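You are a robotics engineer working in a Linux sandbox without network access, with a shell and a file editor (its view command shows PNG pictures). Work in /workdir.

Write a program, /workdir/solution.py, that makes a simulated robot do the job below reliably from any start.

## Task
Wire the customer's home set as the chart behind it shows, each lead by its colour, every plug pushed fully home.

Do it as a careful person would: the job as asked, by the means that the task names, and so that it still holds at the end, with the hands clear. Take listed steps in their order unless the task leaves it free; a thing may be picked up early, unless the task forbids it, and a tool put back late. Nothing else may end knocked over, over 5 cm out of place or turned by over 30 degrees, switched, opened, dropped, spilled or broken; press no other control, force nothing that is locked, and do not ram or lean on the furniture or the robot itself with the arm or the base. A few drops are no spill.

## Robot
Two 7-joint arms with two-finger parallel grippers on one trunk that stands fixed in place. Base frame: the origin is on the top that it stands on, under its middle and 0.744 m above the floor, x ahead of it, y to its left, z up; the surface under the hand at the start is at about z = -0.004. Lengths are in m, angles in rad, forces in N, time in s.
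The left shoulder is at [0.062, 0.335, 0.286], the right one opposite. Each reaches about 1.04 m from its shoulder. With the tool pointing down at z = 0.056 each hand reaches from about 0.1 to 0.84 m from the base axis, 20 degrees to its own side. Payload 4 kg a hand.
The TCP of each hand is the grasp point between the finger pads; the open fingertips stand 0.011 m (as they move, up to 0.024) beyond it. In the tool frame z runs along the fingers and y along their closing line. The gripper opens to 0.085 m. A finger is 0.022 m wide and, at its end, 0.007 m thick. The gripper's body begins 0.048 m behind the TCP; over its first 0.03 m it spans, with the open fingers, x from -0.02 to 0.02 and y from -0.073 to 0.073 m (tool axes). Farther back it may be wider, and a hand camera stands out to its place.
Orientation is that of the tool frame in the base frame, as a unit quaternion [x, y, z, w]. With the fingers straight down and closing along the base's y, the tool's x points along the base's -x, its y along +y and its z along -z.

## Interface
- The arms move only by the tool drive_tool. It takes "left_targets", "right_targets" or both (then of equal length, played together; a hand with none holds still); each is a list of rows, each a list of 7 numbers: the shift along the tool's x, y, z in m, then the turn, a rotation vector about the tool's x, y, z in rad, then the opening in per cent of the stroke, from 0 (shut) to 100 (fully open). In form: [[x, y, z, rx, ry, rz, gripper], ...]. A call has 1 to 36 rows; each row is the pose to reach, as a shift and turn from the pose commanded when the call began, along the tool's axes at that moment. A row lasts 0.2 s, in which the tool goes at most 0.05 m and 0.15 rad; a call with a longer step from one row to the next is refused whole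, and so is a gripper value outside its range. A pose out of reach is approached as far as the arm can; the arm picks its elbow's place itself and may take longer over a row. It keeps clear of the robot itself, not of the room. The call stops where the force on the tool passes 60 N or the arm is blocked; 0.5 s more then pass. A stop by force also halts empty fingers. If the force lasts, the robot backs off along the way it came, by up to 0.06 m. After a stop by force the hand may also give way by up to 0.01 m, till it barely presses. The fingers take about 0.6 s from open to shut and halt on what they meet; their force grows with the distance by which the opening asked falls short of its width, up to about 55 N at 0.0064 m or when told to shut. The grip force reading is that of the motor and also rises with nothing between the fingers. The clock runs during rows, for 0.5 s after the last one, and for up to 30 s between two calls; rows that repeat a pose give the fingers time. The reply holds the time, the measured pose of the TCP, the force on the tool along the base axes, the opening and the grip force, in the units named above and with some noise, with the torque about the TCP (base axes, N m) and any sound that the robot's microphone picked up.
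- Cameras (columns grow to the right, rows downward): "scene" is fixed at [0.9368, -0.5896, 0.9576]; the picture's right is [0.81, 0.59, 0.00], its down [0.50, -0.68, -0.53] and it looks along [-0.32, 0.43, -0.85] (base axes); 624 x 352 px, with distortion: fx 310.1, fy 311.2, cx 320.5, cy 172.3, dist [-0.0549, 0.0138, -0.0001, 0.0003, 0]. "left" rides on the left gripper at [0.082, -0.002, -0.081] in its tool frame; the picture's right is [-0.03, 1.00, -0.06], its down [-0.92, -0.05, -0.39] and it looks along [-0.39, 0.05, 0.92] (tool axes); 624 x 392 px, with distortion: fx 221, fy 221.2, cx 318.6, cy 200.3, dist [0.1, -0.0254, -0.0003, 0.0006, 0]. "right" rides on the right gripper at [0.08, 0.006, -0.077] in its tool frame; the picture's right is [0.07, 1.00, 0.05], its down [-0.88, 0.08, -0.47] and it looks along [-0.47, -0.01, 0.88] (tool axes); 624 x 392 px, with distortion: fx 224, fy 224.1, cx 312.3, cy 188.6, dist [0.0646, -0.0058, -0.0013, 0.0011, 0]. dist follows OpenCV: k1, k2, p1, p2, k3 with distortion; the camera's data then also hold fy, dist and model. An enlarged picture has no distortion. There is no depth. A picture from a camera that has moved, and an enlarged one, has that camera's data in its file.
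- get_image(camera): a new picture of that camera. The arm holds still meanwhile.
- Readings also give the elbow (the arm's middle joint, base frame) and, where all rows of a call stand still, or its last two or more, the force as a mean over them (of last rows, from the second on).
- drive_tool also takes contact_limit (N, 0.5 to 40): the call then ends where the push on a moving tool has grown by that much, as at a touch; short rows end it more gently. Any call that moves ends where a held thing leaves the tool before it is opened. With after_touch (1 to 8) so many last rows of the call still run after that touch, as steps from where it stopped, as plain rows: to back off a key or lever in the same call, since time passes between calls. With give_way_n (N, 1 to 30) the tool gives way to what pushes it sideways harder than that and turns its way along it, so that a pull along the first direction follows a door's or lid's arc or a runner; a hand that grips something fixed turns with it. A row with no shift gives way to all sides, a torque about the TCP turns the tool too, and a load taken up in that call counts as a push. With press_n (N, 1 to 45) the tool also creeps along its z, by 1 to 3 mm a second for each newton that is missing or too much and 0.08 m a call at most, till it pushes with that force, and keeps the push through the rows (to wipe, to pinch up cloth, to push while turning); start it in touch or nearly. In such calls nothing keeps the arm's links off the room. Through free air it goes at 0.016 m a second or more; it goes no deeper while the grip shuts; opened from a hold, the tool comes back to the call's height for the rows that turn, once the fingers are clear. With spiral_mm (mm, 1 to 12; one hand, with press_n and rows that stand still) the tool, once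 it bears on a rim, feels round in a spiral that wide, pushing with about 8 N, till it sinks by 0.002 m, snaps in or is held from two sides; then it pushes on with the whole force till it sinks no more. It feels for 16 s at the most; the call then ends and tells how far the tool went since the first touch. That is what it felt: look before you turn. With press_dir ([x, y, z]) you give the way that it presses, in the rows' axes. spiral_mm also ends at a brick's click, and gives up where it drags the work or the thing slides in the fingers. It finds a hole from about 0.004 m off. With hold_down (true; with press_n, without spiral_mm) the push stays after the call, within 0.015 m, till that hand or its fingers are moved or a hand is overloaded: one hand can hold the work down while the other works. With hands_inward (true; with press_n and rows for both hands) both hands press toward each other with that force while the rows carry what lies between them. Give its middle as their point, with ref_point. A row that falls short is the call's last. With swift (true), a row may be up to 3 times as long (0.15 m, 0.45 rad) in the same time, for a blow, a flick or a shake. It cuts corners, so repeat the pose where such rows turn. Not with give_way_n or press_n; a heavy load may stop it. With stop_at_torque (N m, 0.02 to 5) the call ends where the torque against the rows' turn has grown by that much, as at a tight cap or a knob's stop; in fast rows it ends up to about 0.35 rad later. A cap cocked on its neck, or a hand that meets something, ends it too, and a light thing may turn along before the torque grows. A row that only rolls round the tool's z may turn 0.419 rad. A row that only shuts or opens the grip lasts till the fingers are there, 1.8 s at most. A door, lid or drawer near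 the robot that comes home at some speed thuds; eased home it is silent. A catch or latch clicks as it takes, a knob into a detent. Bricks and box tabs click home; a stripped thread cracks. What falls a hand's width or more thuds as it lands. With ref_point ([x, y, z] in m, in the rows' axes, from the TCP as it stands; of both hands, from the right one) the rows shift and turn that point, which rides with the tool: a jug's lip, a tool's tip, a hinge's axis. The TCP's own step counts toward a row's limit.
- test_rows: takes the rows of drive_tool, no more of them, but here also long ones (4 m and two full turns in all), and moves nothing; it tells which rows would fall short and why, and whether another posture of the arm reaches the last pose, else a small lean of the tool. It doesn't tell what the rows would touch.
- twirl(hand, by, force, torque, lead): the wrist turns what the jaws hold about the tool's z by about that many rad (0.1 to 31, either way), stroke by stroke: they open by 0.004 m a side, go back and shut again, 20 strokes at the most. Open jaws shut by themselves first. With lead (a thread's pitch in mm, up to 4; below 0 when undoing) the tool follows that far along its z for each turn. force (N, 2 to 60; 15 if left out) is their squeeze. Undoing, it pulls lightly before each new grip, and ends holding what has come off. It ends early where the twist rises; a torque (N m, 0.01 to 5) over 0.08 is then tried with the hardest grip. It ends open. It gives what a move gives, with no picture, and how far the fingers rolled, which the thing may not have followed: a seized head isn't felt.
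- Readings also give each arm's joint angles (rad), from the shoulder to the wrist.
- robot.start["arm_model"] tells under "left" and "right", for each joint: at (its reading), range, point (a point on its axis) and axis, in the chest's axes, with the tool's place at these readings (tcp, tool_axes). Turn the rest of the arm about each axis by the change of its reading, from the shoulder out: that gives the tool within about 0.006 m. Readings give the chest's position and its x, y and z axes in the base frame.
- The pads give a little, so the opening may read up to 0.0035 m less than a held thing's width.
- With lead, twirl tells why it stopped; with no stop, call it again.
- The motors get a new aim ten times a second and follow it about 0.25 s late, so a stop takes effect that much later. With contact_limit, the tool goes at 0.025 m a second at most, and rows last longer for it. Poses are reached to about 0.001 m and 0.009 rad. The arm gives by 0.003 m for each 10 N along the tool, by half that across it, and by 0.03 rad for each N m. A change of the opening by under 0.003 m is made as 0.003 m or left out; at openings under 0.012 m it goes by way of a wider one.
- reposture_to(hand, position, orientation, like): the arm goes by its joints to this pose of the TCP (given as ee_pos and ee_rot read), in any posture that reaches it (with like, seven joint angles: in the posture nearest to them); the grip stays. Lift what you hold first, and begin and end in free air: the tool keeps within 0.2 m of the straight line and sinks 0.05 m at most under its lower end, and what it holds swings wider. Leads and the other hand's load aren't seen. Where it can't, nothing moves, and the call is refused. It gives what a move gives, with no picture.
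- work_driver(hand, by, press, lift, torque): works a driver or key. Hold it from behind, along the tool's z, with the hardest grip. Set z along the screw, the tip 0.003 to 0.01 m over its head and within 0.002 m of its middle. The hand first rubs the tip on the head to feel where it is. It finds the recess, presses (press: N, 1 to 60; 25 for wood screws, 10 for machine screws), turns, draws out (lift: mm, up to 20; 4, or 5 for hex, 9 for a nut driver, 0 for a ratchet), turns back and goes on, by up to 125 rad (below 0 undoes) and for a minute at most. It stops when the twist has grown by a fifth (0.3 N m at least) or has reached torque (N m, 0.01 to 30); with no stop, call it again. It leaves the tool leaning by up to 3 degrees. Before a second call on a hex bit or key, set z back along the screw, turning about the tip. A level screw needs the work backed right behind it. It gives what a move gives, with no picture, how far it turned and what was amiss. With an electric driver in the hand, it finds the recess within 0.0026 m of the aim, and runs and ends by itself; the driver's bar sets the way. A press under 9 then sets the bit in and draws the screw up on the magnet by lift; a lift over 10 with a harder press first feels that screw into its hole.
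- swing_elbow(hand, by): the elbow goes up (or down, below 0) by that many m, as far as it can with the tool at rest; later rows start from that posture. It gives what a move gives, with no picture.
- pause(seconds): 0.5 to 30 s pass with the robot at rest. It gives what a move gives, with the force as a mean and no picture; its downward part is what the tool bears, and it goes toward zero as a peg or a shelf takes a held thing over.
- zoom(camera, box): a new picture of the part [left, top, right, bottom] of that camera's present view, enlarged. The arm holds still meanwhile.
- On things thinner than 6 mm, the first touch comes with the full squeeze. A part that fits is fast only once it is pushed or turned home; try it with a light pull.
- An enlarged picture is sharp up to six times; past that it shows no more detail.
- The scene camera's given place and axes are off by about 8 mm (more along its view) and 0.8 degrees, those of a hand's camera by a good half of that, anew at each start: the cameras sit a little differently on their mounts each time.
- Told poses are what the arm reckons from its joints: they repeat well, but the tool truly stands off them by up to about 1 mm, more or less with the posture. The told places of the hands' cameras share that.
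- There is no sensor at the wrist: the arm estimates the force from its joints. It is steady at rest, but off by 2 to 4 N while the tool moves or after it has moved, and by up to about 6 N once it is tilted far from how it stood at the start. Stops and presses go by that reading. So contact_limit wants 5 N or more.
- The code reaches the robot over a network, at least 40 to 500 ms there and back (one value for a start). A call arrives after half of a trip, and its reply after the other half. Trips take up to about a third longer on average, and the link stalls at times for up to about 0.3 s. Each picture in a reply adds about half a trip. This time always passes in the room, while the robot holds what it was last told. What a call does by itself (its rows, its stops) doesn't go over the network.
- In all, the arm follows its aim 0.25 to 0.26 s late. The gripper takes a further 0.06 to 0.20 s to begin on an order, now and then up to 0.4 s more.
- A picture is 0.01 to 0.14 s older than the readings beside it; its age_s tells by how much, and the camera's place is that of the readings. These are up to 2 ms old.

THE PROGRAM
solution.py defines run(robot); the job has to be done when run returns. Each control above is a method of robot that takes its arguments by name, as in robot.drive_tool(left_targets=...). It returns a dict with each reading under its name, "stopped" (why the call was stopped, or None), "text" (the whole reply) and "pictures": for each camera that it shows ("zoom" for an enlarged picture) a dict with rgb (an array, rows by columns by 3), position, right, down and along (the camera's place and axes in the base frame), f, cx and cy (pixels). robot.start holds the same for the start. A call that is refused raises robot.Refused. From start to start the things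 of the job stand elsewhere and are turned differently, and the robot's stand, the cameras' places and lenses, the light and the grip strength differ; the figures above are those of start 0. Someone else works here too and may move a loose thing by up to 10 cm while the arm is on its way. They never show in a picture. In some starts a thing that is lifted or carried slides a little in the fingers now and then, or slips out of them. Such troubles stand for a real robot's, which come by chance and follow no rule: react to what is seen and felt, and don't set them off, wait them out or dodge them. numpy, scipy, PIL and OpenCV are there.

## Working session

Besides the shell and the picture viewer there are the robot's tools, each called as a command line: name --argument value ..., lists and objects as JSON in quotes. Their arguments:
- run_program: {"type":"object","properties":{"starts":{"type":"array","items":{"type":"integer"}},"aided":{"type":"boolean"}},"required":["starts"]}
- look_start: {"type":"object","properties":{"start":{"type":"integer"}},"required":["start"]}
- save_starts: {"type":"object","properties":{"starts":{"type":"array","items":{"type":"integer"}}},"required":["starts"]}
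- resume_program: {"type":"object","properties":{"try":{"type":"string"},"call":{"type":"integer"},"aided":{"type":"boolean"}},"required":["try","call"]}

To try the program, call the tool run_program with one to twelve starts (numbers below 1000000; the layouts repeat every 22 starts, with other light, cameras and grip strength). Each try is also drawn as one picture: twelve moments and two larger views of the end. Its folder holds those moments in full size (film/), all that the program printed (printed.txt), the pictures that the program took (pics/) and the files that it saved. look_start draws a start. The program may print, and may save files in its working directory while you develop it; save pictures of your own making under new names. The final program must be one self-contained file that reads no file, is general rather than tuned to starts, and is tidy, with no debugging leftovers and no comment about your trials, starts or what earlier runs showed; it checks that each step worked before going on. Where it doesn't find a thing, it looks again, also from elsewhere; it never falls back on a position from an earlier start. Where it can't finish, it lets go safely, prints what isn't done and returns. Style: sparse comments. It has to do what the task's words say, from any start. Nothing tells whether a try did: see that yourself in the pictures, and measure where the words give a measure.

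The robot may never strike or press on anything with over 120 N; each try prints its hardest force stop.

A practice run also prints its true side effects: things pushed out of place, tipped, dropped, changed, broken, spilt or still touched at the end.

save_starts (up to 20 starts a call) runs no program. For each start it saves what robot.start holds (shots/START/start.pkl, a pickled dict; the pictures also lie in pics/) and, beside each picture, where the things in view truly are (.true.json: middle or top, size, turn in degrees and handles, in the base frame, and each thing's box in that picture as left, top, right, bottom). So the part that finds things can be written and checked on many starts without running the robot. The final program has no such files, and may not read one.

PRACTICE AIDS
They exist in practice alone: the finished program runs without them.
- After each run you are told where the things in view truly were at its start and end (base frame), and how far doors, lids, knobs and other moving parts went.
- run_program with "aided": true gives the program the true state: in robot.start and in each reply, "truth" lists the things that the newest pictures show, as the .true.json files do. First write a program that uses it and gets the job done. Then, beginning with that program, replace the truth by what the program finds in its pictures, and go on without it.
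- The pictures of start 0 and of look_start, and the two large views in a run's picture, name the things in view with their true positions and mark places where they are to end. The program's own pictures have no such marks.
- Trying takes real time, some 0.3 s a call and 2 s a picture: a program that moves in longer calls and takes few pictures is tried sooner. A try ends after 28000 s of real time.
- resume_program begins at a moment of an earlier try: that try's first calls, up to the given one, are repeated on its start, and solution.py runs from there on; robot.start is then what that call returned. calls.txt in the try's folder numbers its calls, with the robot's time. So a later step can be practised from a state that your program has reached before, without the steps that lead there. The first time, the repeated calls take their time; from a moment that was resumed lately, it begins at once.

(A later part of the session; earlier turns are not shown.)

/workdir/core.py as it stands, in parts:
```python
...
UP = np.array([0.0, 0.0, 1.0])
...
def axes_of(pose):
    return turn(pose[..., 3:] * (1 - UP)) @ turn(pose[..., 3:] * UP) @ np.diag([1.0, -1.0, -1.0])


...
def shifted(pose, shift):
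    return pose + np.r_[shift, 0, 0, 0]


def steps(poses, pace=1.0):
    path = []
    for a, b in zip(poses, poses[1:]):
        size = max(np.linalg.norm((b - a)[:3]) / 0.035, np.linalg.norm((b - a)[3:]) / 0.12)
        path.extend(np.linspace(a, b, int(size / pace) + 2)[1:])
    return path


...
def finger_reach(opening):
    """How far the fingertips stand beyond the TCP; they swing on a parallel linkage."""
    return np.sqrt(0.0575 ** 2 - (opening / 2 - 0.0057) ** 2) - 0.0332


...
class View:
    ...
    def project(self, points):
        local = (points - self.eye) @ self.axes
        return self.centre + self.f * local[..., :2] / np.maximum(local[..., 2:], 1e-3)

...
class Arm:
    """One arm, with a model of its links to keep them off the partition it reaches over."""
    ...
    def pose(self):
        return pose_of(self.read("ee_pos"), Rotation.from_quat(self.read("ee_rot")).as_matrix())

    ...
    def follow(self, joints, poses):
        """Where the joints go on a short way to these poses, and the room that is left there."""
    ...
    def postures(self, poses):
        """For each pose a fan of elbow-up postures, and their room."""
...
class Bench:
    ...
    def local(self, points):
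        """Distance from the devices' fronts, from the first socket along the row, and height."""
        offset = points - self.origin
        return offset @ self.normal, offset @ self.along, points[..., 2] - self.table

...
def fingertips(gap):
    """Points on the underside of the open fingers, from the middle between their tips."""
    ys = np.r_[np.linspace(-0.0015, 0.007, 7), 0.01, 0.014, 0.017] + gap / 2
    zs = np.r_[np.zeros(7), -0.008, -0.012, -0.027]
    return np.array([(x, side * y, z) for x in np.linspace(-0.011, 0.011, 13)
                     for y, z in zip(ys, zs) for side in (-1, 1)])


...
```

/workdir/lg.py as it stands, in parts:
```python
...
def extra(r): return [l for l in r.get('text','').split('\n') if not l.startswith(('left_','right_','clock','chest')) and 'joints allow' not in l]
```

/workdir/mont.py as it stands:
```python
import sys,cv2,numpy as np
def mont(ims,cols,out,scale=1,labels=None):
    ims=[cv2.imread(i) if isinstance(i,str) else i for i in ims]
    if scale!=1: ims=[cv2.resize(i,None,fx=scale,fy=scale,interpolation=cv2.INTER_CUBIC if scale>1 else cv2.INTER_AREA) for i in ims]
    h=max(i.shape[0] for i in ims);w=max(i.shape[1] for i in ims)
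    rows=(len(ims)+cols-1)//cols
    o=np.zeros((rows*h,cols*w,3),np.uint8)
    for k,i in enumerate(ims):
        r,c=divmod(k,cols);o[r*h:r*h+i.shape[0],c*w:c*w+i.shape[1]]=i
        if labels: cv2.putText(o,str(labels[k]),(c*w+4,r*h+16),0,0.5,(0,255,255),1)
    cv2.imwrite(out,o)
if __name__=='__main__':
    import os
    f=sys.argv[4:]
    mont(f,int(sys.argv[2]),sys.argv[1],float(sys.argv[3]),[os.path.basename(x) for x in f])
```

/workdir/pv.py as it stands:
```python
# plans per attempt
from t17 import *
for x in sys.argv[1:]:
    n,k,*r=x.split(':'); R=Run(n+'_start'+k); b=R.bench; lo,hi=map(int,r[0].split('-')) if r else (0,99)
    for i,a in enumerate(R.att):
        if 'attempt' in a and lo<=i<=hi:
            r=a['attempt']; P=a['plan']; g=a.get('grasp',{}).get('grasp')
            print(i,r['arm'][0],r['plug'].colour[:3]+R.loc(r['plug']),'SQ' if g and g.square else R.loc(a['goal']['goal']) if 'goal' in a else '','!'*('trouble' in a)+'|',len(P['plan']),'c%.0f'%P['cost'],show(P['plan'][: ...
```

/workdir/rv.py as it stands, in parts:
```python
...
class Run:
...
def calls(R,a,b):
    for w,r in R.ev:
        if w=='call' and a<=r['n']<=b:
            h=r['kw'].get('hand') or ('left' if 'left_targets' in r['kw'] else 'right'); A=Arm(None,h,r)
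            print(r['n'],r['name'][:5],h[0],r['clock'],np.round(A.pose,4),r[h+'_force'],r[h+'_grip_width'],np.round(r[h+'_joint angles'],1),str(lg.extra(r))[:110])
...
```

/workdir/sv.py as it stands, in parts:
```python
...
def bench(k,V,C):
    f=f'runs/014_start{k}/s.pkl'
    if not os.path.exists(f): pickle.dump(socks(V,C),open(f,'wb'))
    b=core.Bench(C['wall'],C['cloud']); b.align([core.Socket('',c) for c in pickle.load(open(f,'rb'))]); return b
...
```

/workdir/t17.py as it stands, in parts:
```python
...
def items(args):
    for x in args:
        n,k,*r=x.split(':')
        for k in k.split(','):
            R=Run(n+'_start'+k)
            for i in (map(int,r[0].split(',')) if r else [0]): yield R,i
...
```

View /workdir/v/a.png

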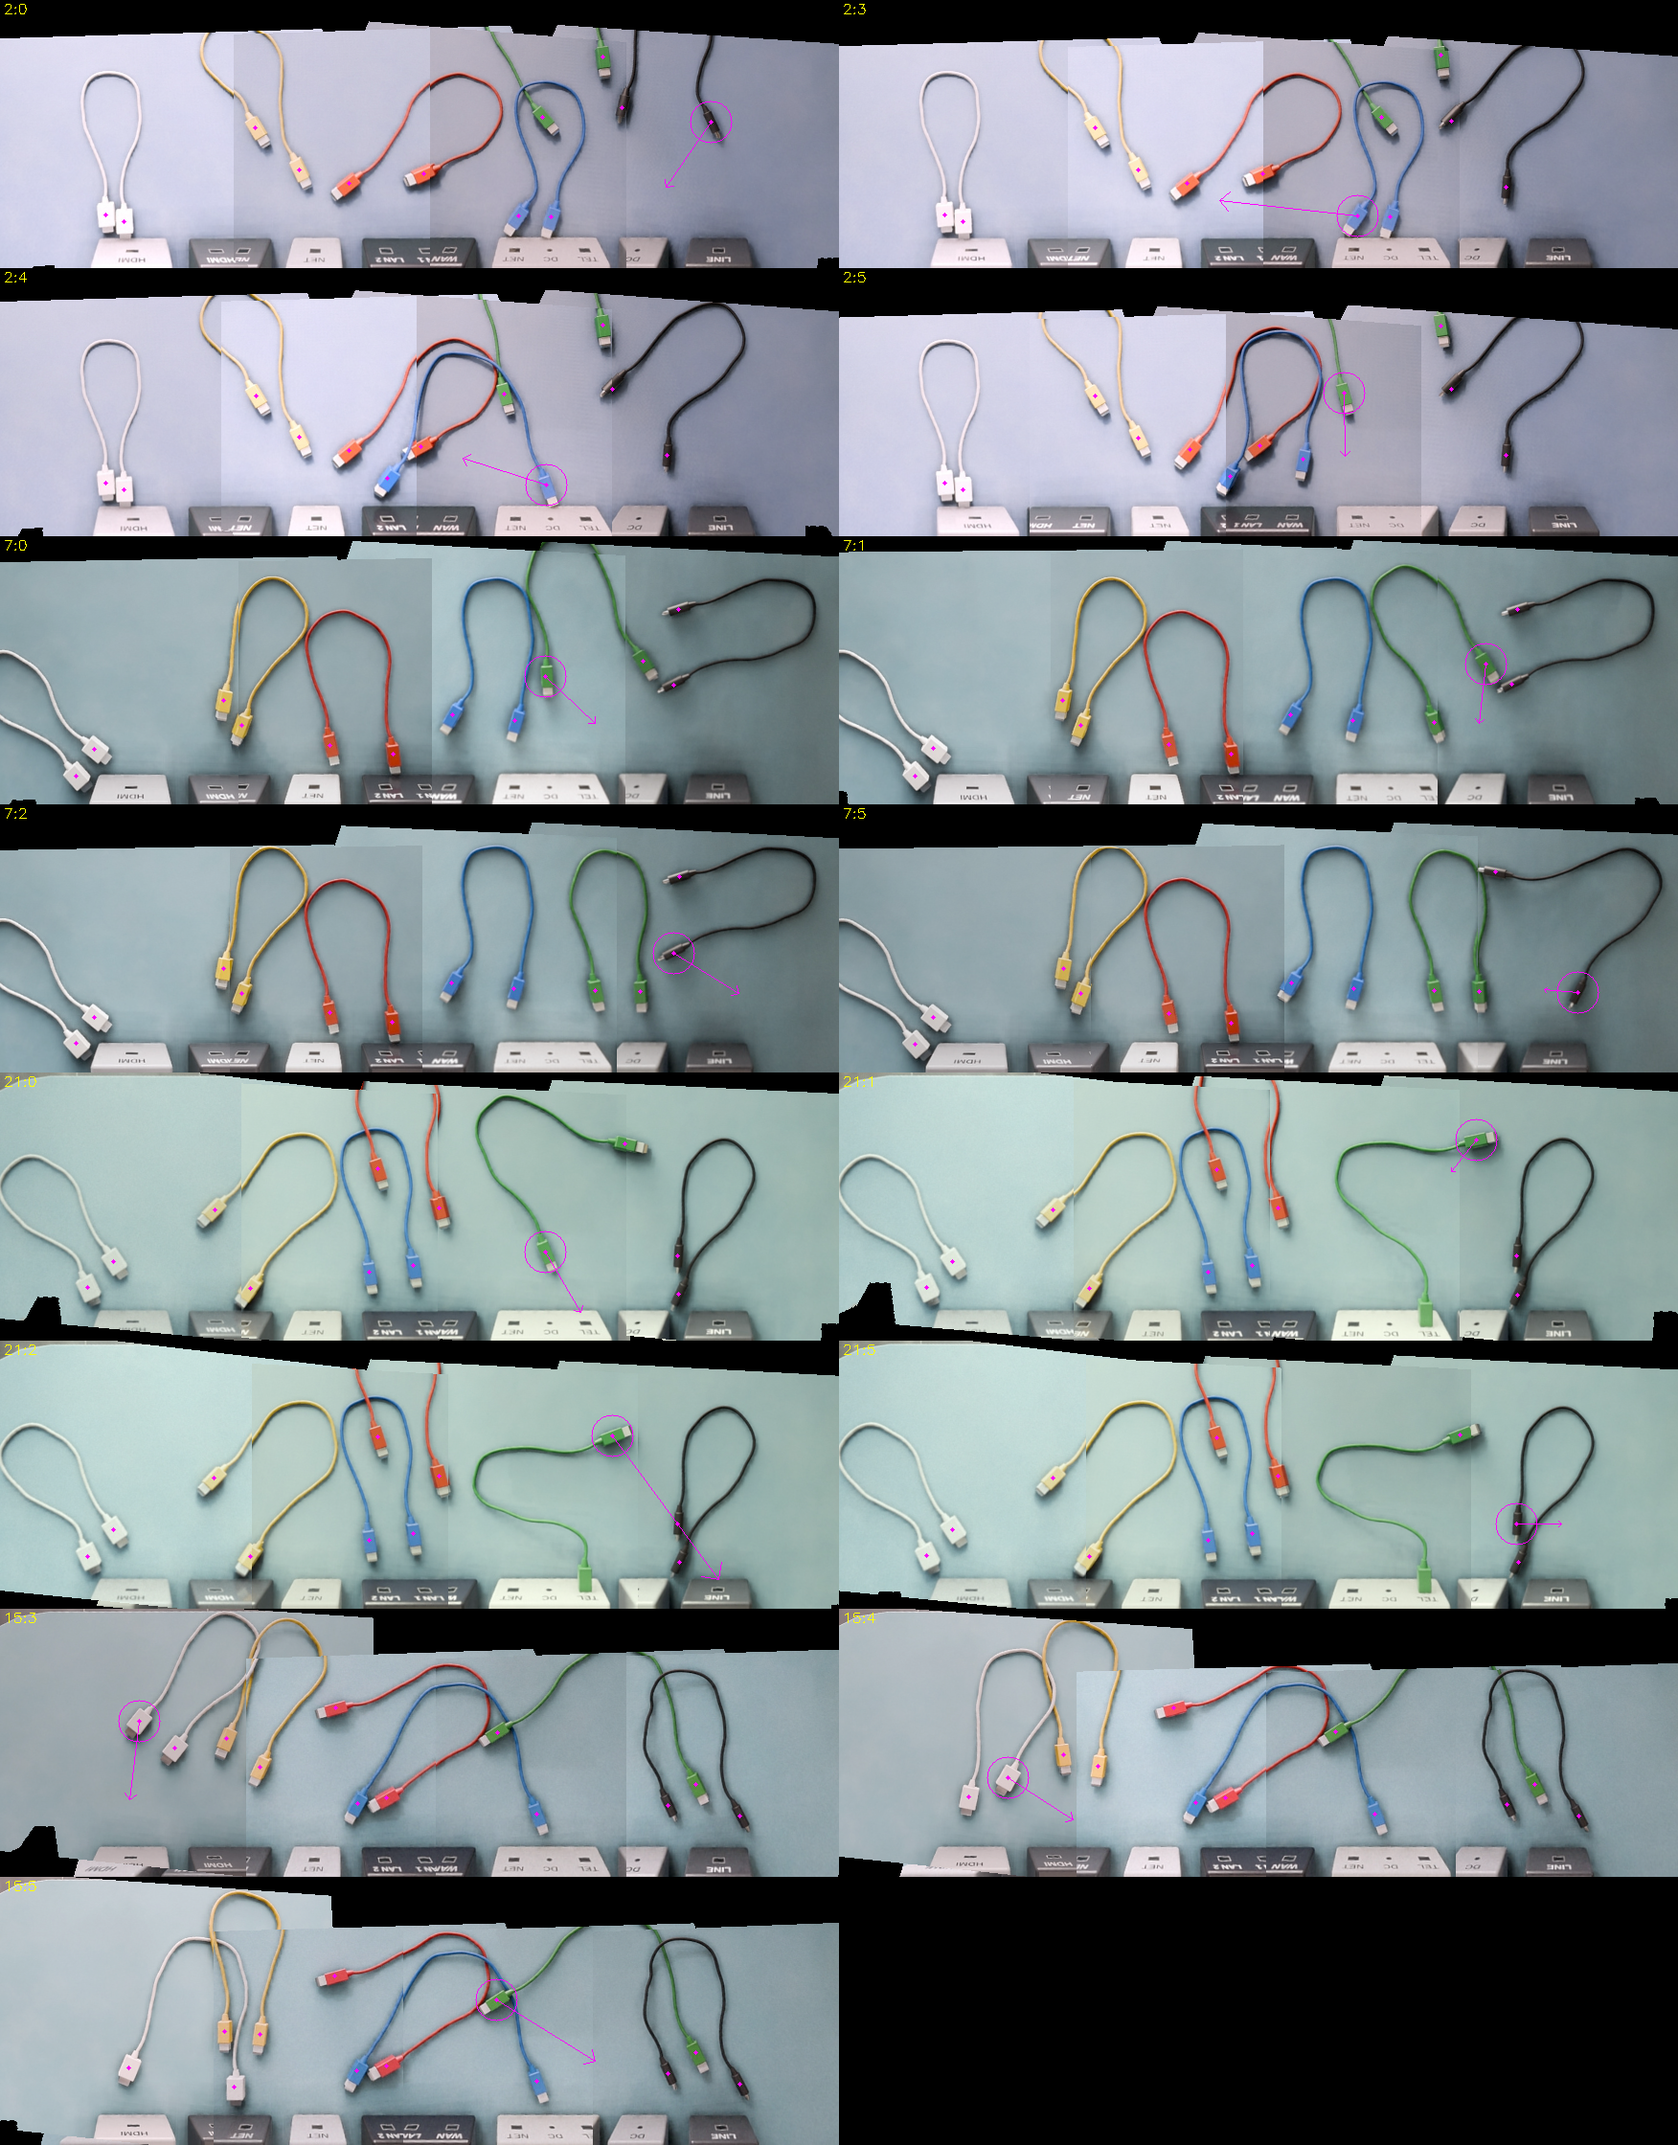

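```bash
cd /workdir && cat > t54.py <<'EOF'
from t17 import *
ims=[]
for R,i in items(['022:2:5','022:7:2,3,4']):
    v=R.att[i]['tow']['view']; ims.append(v.rgb[...,::-1].copy())
    print([(t['name'] if 'name' in t else t, np.round(R.bench.local(np.array(t['middle'])),3)) for t in v.truth if 'plug' in t.get('name','') and R.att[i]['attempt']['plug'].colour in t['name']] if isinstance(v.truth,list) else v.truth)
for R,i in items(['022:21:2,3']):
    a=R.att[i]; g=a['grasp']['grasp']; b=R.bench
    print(np.round(b.local(g.tip),4),g.opening,g.pose, a['grip']['off'])
    for v in a['views'][1:4:2]:
        im=v.rgb[...,::-1].copy()
        for p in v.project(g.pose[:3]+(fingertips(g.opening)+[0,0,finger_reach(g.opening)])@axes_of(g.pose).T): cv2.circle(im,tuple(np.int32(p)),1,(255,0,255),-1)
        ims.append(im)
mont(ims,3,'v/a.png')
R=Run('022_start15'); calls(R,115,144)
EOF
python3 t54.py | cut -c1-250; python3 pv.py 022:2 022:15; cat runs/022_start15/printed.txt | head -3; ls runs/022_start15
```

```text
0 r bla(147,9|25) (64,65|2) | 23 c34 1>6 8>42 2>26 0>2 10 11 3>16 9>58 4>32 1 | gre<blu
1 r gre(227,145|7)  !| 18 c31 0>0 5>42 8>48 4 5 7 9>58 6 3>16 10 | gre<blu
2 r gre(228,145|7)  !| 18 c31 0>0 5>42 8>48 4 5 7 9>58 6 3>16 10 | gre<blu
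3 r blu(29,250|-34) (48,423|-1) | 22 c31 8>42 2>26 0>2 9>60 10 4>32 7>36 3>22 2 3 | gre<blu
4 r blu(28,215|19) (61,319|1) | 20 c30 7>32 2>26 0>2 3>22 9>58 2 0 10 8>50 1 | gre<blu blu>red
5 r gre(142,266|15) (64,265|1) | 19 c26 2>26 0>2 3>22 9>58 2 0 8>50 1 5>42 3 | blu>red
0 r gre(87,176|-28) (80,26|-14) | 23 c32 0>2 4>34 5>40 11>74 10>64 11 10 6>52 9>58 8>44 | bla#-2gre gre>blu yel<whi
1 r blu(55,288|-12) (64,486|-1) | 19 c26 8>48 4>32 5>38 7 11>74 10>64 3 2 6>52 9>58 | bla>gre gre>blu
2 r red(175,480|-75)  !| 25 c33 5>50 11>74 10>64 3>10 2>16 11 6>54 7>32 3 9>60 | bla>gre gre>blu blu>red yel<whi
3 l whi(159,725|-38) (60,737|-1) | 25 c33 11>74 5>50 10>64 3>10 2>16 11 6>54 7>32 3 9>60 | bla>gre gre>blu blu>red yel<whi
4 l whi(88,688|-30) (35,606|-2) | 18 c33 10>60 2>16 4>28 8 5>34 7 6>56 6 9>56 3 | bla>gre gre>blu blu>red yel#-2whi
5 r gre(145,277|-57) (68,154|-6) | 19 c29 2>16 7>32 3 1 4>36 8 5>42 2 0 7>46 | bla>gre gre>blu blu>red yel>whi
Not done: the green plug is not home in socket 1.
Not done: the black plug is not home in socket 2.
Not done: the green plug is not home in socket 3.
calls.txt
film
film.png
log.pkl
pics
printed.txt
solution.pyTraceback (most recent call last):
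  File "/workdir/t54.py", line 5, in <module>
    print([(t['name'] if 'name' in t else t, np.round(R.bench.local(np.array(t['middle'])),3)) for t in v.truth if 'plug' in t.get('name','') and R.att[i]['attempt']['plug'].colour in t['name']] if isinstance(v.truth,list) else v.truth)
                                                                             ~^^^^^^^^^^
KeyError: 'middle'
```

View /workdir/v/a.png

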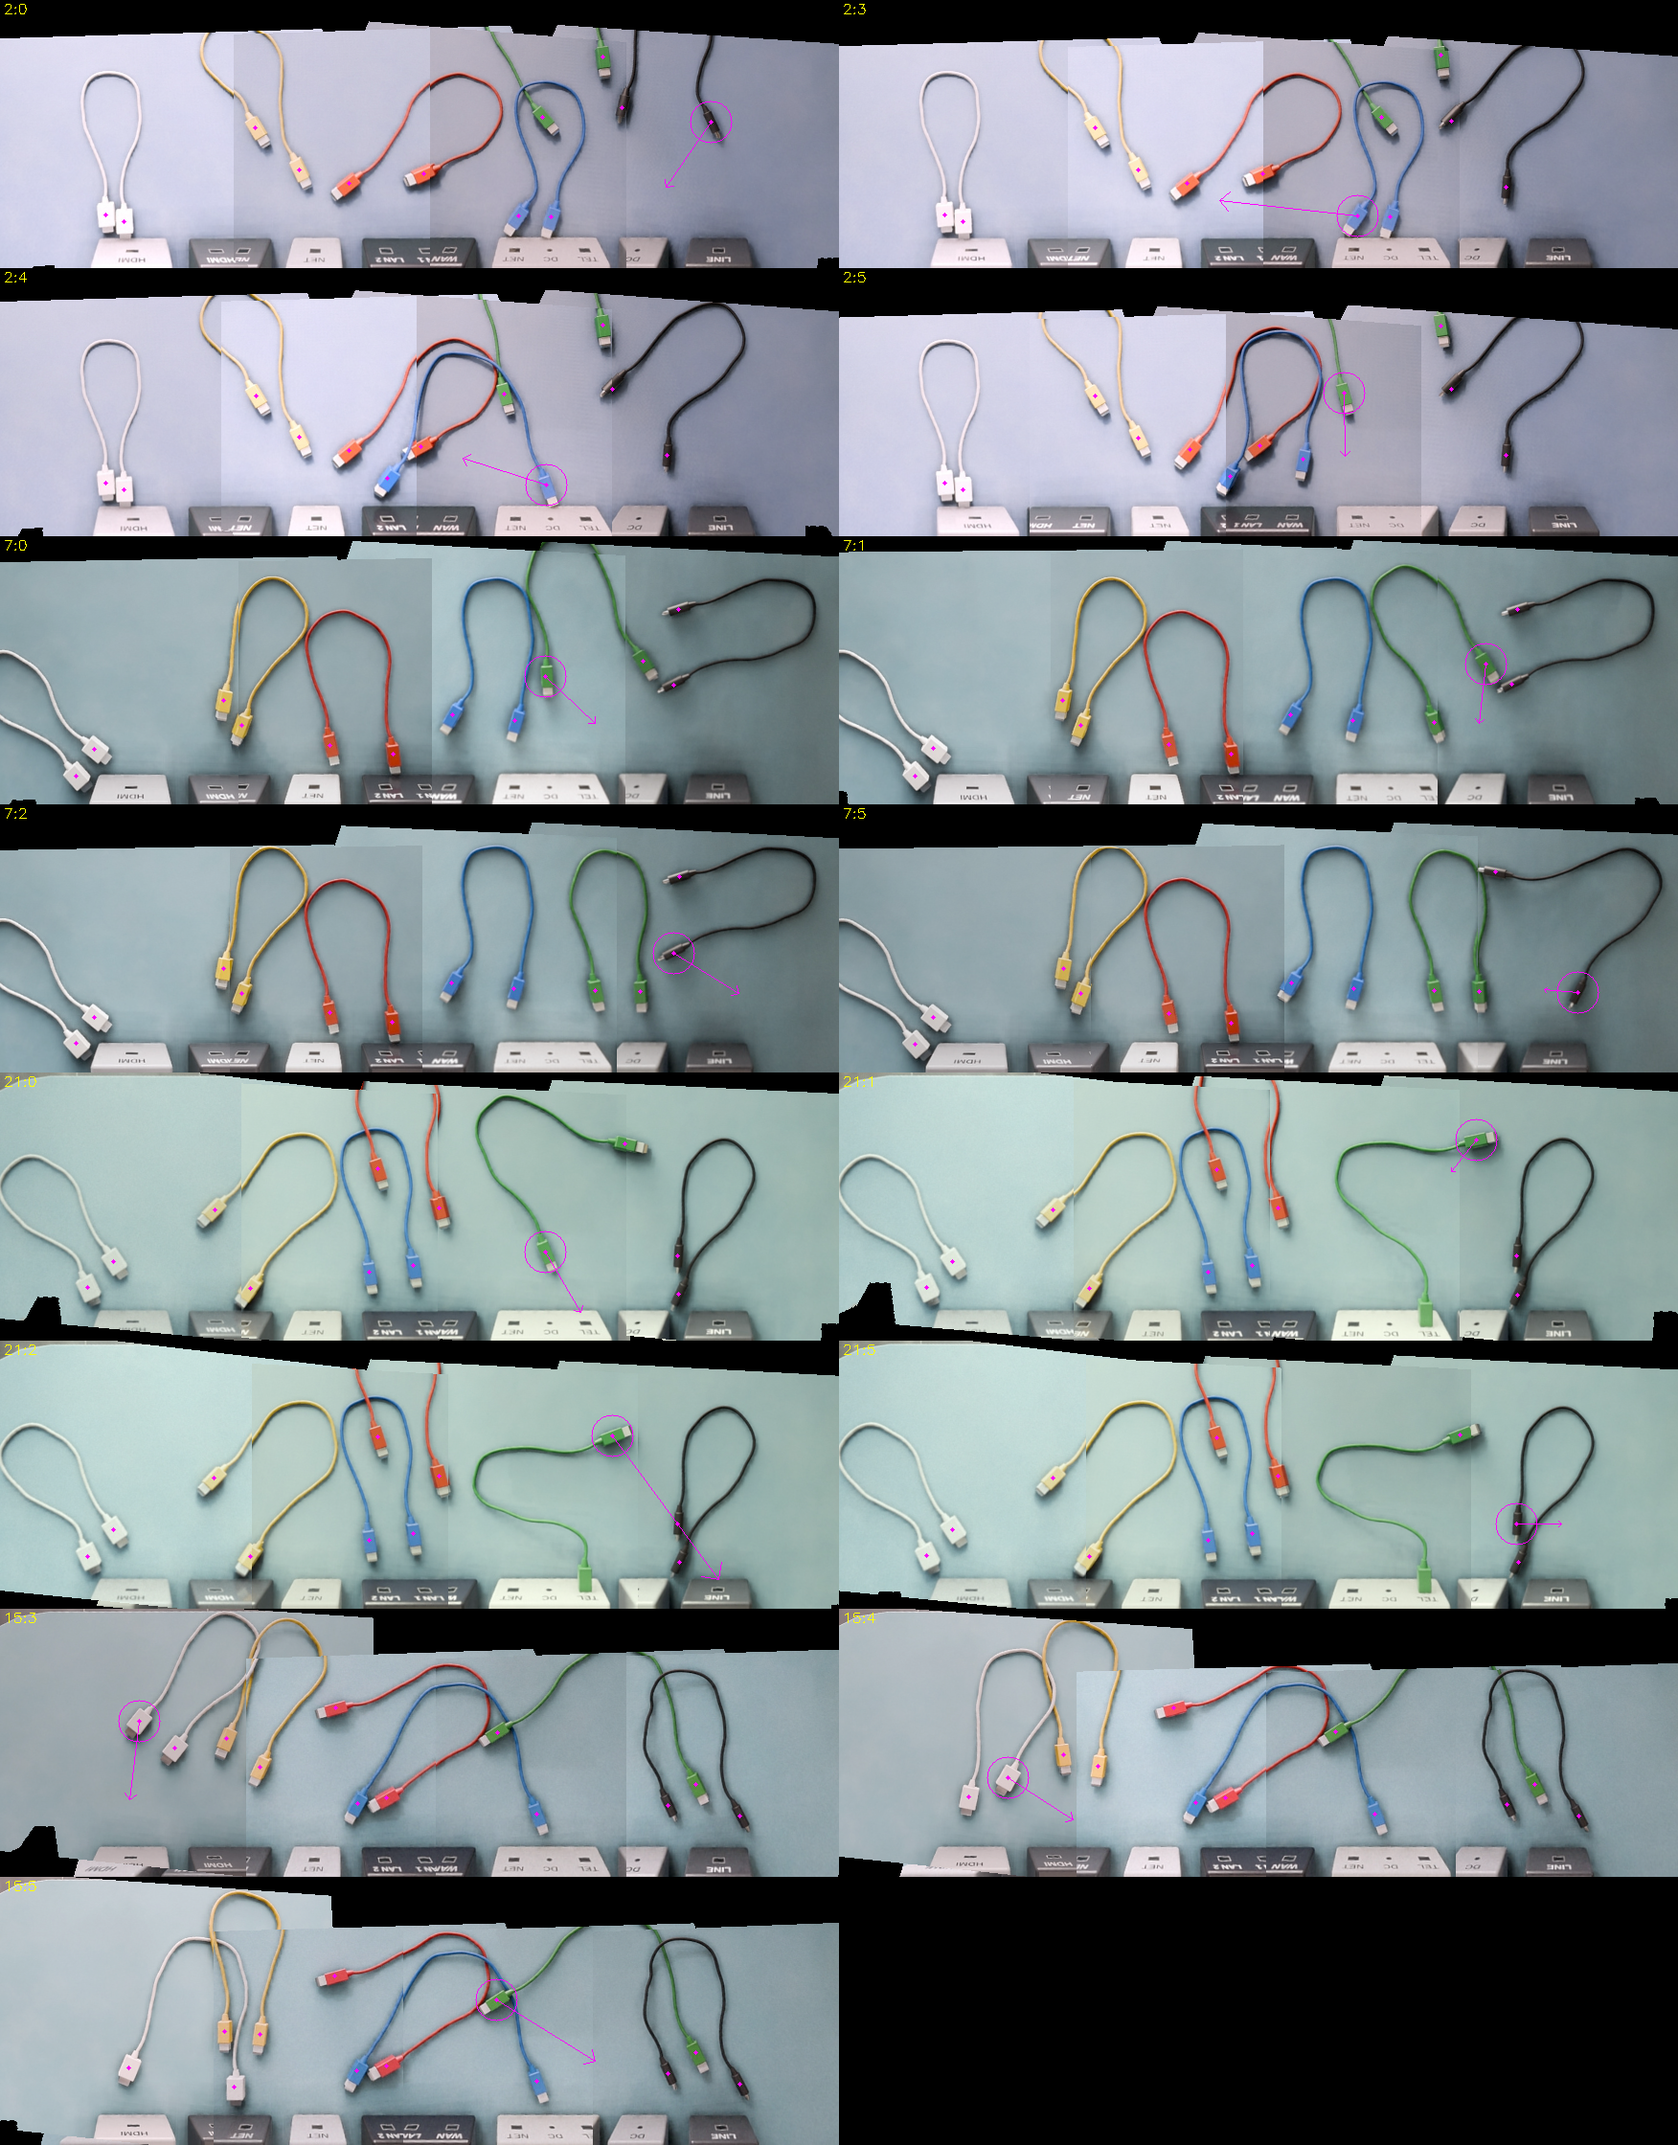

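```bash
cd /workdir && sed -i '5d' t54.py && python3 t54.py | cut -c1-200 | tail -16
```

```text
126 drive r 220.8 [ 0.654 -0.348  0.034 -0.032 -0.073 -0.376] [-0.7, -0.3, -0.4] 0.0203 [ 0.1  0.9  0.2  1.4 -0.2  0.8 -0.2] []
127 drive r 223.4 [ 0.655 -0.347  0.016 -0.03  -0.074 -0.366] [-1.0, -1.2, 1.5] 0.0203 [ 0.1  0.9  0.2  1.4 -0.2  0.8 -0.2] []
128 drive r 224.8 [ 0.655 -0.348  0.017 -0.022 -0.073 -0.366] [0.8, -1.1, 0.7] 0.0144 [ 0.1  0.9  0.2  1.4 -0.2  0.8 -0.2] []
129 drive r 228.4 [ 0.655 -0.348  0.07  -0.021 -0.071 -0.366] [0.5, -0.8, 0.5] 0.0144 [ 0.1  0.9  0.2  1.3 -0.2  0.9 -0.2] []
130 drive r 237.1 [ 0.697 -0.154  0.07  -0.017 -0.101 -0.185] [-1.4, 0.2, 0.8] 0.0144 [ 0.4  1.   0.2  1.1 -0.1  1.  -0.4] []
131 repos r 238.3 [ 0.697 -0.154  0.07  -0.019 -0.101 -0.185] [-1.4, 1.7, 1.1] 0.0144 [ 0.4  1.   0.3  1.1 -0.3  1.  -0.3] []
132 repos r 239.6 [ 0.697 -0.154  0.07  -0.018 -0.103 -0.185] [-0.7, 1.8, 1.7] 0.0144 [ 0.5  1.   0.5  1.1 -0.4  1.1 -0.2] []
133 drive r 242.9 [ 0.696 -0.154  0.018 -0.017 -0.101 -0.185] [0.3, 1.0, 1.0] 0.0144 [ 0.5  1.1  0.5  1.1 -0.4  1.  -0.2] []
134 drive r 244.3 [ 0.697 -0.155  0.017 -0.019 -0.097 -0.184] [-0.5, 1.7, -0.1] 0.0217 [ 0.5  1.1  0.5  1.1 -0.4  1.  -0.2] []
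135 drive r 247.8 [ 0.697 -0.155  0.086 -0.019 -0.097 -0.184] [-0.4, 1.4, 0.2] 0.0217 [ 0.5  1.   0.5  1.  -0.4  1.1 -0.2] []
136 drive r 253.6 [ 0.709 -0.157  0.211 -0.016 -0.099 -0.166] [-1.3, 1.3, 0.2] 0.0851 [ 0.4  0.9  0.5  0.8 -0.4  1.4 -0.3] []
137 drive r 257.2 [ 0.645 -0.579  0.229 -0.014 -0.099 -0.165] [-0.3, 0.0, 1.6] 0.0851 [-0.2  0.8  0.5  1.  -0.4  1.4  0.5] []
139 drive r 259.7 [ 0.681 -0.343  0.231 -0.016 -0.099 -0.165] [-0.1, -0.6, 0.5] 0.0851 [ 0.2  0.8  0.5  1.  -0.4  1.3  0.1] []
141 drive r 262.1 [ 0.721 -0.108  0.23  -0.014 -0.099 -0.16 ] [-0.5, 1.2, 1.4] 0.0851 [ 0.4  1.   0.5  0.5 -0.4  1.6 -0.4] []
143 drive r 265.5 [ 0.525 -0.421  0.301  0.002 -0.301 -0.002] [-0.3, 1.5, 1.3] 0.0851 [ 0.2  0.2  0.6  1.7 -0.3  1.   0.4] []
144 drive l 268.3 [ 0.761  0.127  0.232 -0.035 -0.202 -0.163] [-2.2, -0.2, -0.5] 0.0851 [ 0.2  1.  -0.2  0.5  0.2  1.4 -0.2] []
```

View /workdir/v/a.png

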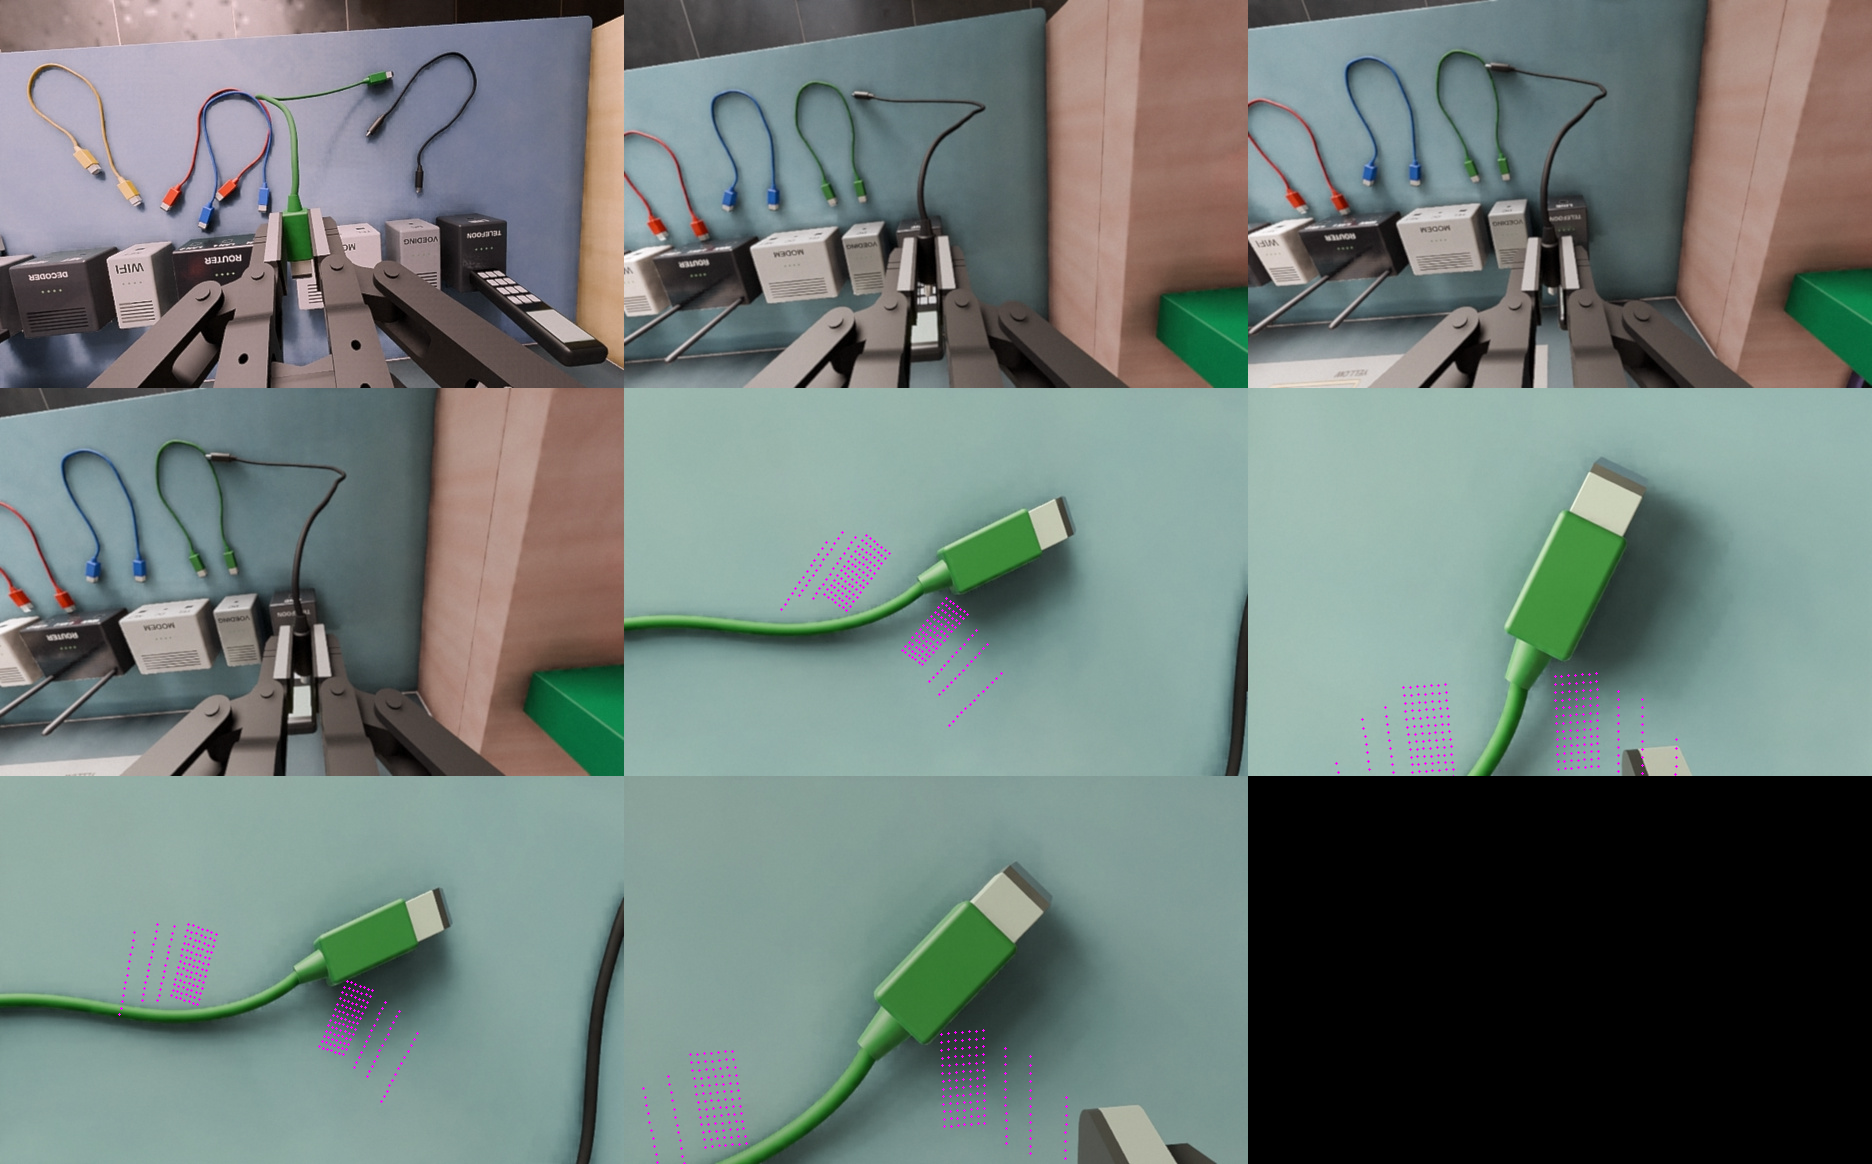

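```bash
cd /workdir && python3 t54.py | head -2; python3 - <<'EOF'
from t17 import *
R=Run('022_start15')
for w,r in R.ev:
    if w=='call' and lg.extra(r): print(r['n'],lg.extra(r))
print(R.views[-1].truth[:2]); calls(R,226,250)
EOF
```

```text
[0.167 0.163 0.006] 0.025262246002326252 [ 0.713 -0.484  0.021 -0.206 -0.333 -0.901] [-0.     0.    -0.     0.003 -0.003 -0.002]
[0.163 0.154 0.004] 0.04492521004403842 [ 0.708 -0.492  0.018 -0.202 -0.31  -0.579] [ 0.    -0.001  0.002  0.001 -0.004  0.007]
[{'name': 'green lead', 'centre': [0.768, -0.527, -0.007], 'corners': [[0.748, -0.391, -0.002], [0.654, -0.601, -0.004], [0.794, -0.581, -0.008], [0.826, -0.515, -0.008]], 'top_z': -0.002}, {'name': 'green plug', 'centre': [0.633, -0.607, -0.004], 'size': [0.015, 0.013, 0.049], 'yaw': 107.0, 'tilt': 90, 'foot_top_z': [-0.01, 0.003]}]
227 drive r 490.3 [ 0.663 -0.409  0.101 -0.018 -0.097 -0.166] [0.3, 0.8, 0.6] 0.0851 [-0.1  0.8  0.1  1.3 -0.   0.9 -0. ] []
229 drive r 491.8 [ 0.677 -0.32   0.1   -0.018 -0.097 -0.166] [-0.7, 1.2, 2.1] 0.0851 [ 0.1  0.8  0.1  1.2 -0.   1.  -0.2] []
231 drive r 493.3 [ 0.709 -0.372  0.101 -0.014 -0.101 -0.158] [-0.2, 0.6, -1.5] 0.0851 [-0.   0.9  0.1  1.1 -0.   1.  -0.1] []
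233 drive r 497.9 [ 0.735 -0.368  0.082 -0.291 -0.26  -1.192] [-1.4, 0.4, 0.0] 0.0409 [ 0.3  1.   0.5  1.2 -0.2  0.8 -1.2] []
235 drive r 500.6 [ 0.734 -0.368  0.038 -0.288 -0.26  -1.182] [-1.2, -0.3, 0.0] 0.0207 [ 0.3  1.   0.5  1.3 -0.2  0.7 -1.2] []
236 drive r 503.2 [ 0.735 -0.367  0.019 -0.291 -0.258 -1.191] [0.3, 1.5, 1.5] 0.0207 [ 0.3  1.1  0.5  1.3 -0.2  0.6 -1.2] []
237 drive r 504.6 [ 0.735 -0.367  0.02  -0.297 -0.258 -1.194] [-1.0, -0.1, 3.2] 0.0152 [ 0.3  1.1  0.5  1.3 -0.2  0.6 -1.2] []
238 drive r 508.2 [ 0.734 -0.368  0.07  -0.297 -0.258 -1.194] [-0.1, 1.1, -1.1] 0.0152 [ 0.3  1.   0.5  1.2 -0.2  0.7 -1.2] []
239 repos r 509.8 [ 0.734 -0.368  0.071 -0.297 -0.259 -1.191] [-1.4, 0.9, 0.4] 0.0152 [ 0.2  0.9  0.3  1.2  0.1  0.7 -1.3] []
240 repos r 511.5 [ 0.734 -0.368  0.07  -0.297 -0.256 -1.191] [-1.2, 1.4, 1.4] 0.0152 [ 0.1  0.9  0.1  1.2  0.4  0.8 -1.5] []
241 repos r 513.2 [ 0.734 -0.368  0.07  -0.298 -0.257 -1.191] [-1.7, 0.7, 1.9] 0.0152 [-0.   1.  -0.2  1.2  0.7  0.8 -1.7] []
242 drive r 520.0 [ 0.636 -0.48   0.071 -0.066 -0.393 -0.293] [-0.4, -1.2, 1.8] 0.0152 [-0.6  0.8 -0.5  1.7  0.9  0.4 -0.8] []
243 repos r 521.1 [ 0.636 -0.48   0.071 -0.066 -0.393 -0.291] [-1.2, -0.4, -0.1] 0.0152 [-0.7  0.8 -0.6  1.7  1.   0.5 -0.9] []
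244 repos r 522.2 [ 0.636 -0.48   0.07  -0.066 -0.393 -0.293] [0.3, 2.7, 2.4] 0.0152 [-0.7  0.9 -0.7  1.7  1.1  0.5 -1. ] []
245 drive r 525.4 [ 0.636 -0.48   0.022 -0.066 -0.393 -0.293] [-1.0, 0.6, 0.3] 0.0152 [-0.7  0.9 -0.6  1.7  1.3  0.4 -1.1] []
246 drive r 527.0 [ 0.636 -0.481  0.022 -0.066 -0.393 -0.293] [-1.0, 0.6, 0.5] 0.0228 [-0.7  0.9 -0.6  1.7  1.3  0.4 -1.1] []
247 drive r 530.4 [ 0.635 -0.483  0.085 -0.066 -0.393 -0.293] [-0.8, 1.2, 1.0] 0.0228 [-0.8  0.9 -0.8  1.7  1.1  0.6 -0.9] []
248 drive r 536.2 [ 0.654 -0.487  0.211 -0.012 -0.103 -0.163] [-1.1, 0.0, 0.8] 0.0851 [-0.7  0.9 -1.   1.1  0.8  1.4 -0.3] []
249 drive r 538.0 [ 0.525 -0.42   0.3   -0.004 -0.297  0.002] [-3.5, -0.1, 0.6] 0.0851 [-1.1  0.5 -1.3  1.7  0.6  1.1 -0.3] []
```

```bash
cd /workdir && python3 - <<'EOF'
from t17 import *
R=Run('022_start15'); a=R.att[2]; g=a['grasp']['grasp']; arm=Arm(None,'right',a['trouble']['st']); arm.wall=R.wall
path=steps([arm.pose,g.pose,shifted(g.pose,0.05*UP)]); now=arm.joints; fan=np.vstack([now,arm.postures(arm.pose[None])[0][0]])
print(now,g.pose,arm.pose-g.pose)
print(np.round(1000*np.min([arm.follow(j,arm.pose)[1] for j in np.linspace(now,fan,6)],0),1))
j=fan
for p in path: j,r=arm.follow(j,p); print(np.round(1000*r,1))
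print(np.round(1000*arm.postures(g.pose[None])[1],1))
EOF
python3 rv.py 020 021 | grep -E "no room|cannot get there|cannot look|no better" | cut -c1-200
```

```text
[ 0.586  1.028 -0.529  1.176  0.096  0.583  0.981] [ 0.791 -0.187  0.022 -0.226 -0.516 -0.658] [ 0.    -0.     0.062  0.003 -0.005 -0.002]
[ 15.1 -44.3 -25.2  -3.8  15.1  15.1  15.   15.   14.1   4.   -7.8 -21.  -36.  -46.  -46.  -46. ]
[ 13.6 -44.3 -42.3 -19.9   0.3  13.6  13.7  10.2   2.3  -7.5 -18.9 -31.4 -45.7 -46.  -46.  -46. ]
[  2.6 -44.3 -44.5 -36.2 -15.5   2.9   2.4  -2.4 -10.3 -19.9 -30.8 -42.8 -46.  -46.  -46.  -46. ]
[ 13.5 -44.3 -43.5 -23.5  -3.2  13.5  13.5   7.5  -0.5 -10.2 -21.6 -33.9 -46.  -46.  -46.  -46. ]
[ 14.8 -44.3 -31.8 -10.7   9.   14.8  14.8  15.7   8.8  -1.2 -12.8 -25.6 -40.  -46.  -46.  -46. ]
[[-44.3 -44.5 -36.6 -14.7   5.    1.5  -4.3 -12.8 -22.6 -33.2 -45.1 -46.  -46.  -46.  -46. ]]
19 n760 l yellow(77,591|-137) s0.4>9!580 i0.4 z12 st14(156,601|-97) c1.6 t0.21 SNAG h0.46[0.1,0.2] w12.3 !! the left arm cannot get there over the partition
21 n823 l yellow(76,559|-96) s0.5>9!580 i0.7 z9 st12(157,601|-84) c1.8 t0.15 SNAG ROLL-1.3 w12.0 !! the left arm cannot get there over the partition
   n 50 {(9, 'the left arm cannot get there over the partition'): 4, (9, 'the fingers cannot get at it'): 13}
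36 n1234 l yellow(50,424|29) s0.7>6 i0.7 z9 st12(141,458|91) c1.5 t0.08 SNAG ROLL-1.3 w12.7 seat0.9[-0.7,-0.2] !! the left arm cannot get there over the partition
3 n186 r white(57,721|-5) s0.9>11!720 !! the right arm cannot look there
10 n377 r white(57,721|-5) s1.0>11!720 !! the right arm cannot look there
```

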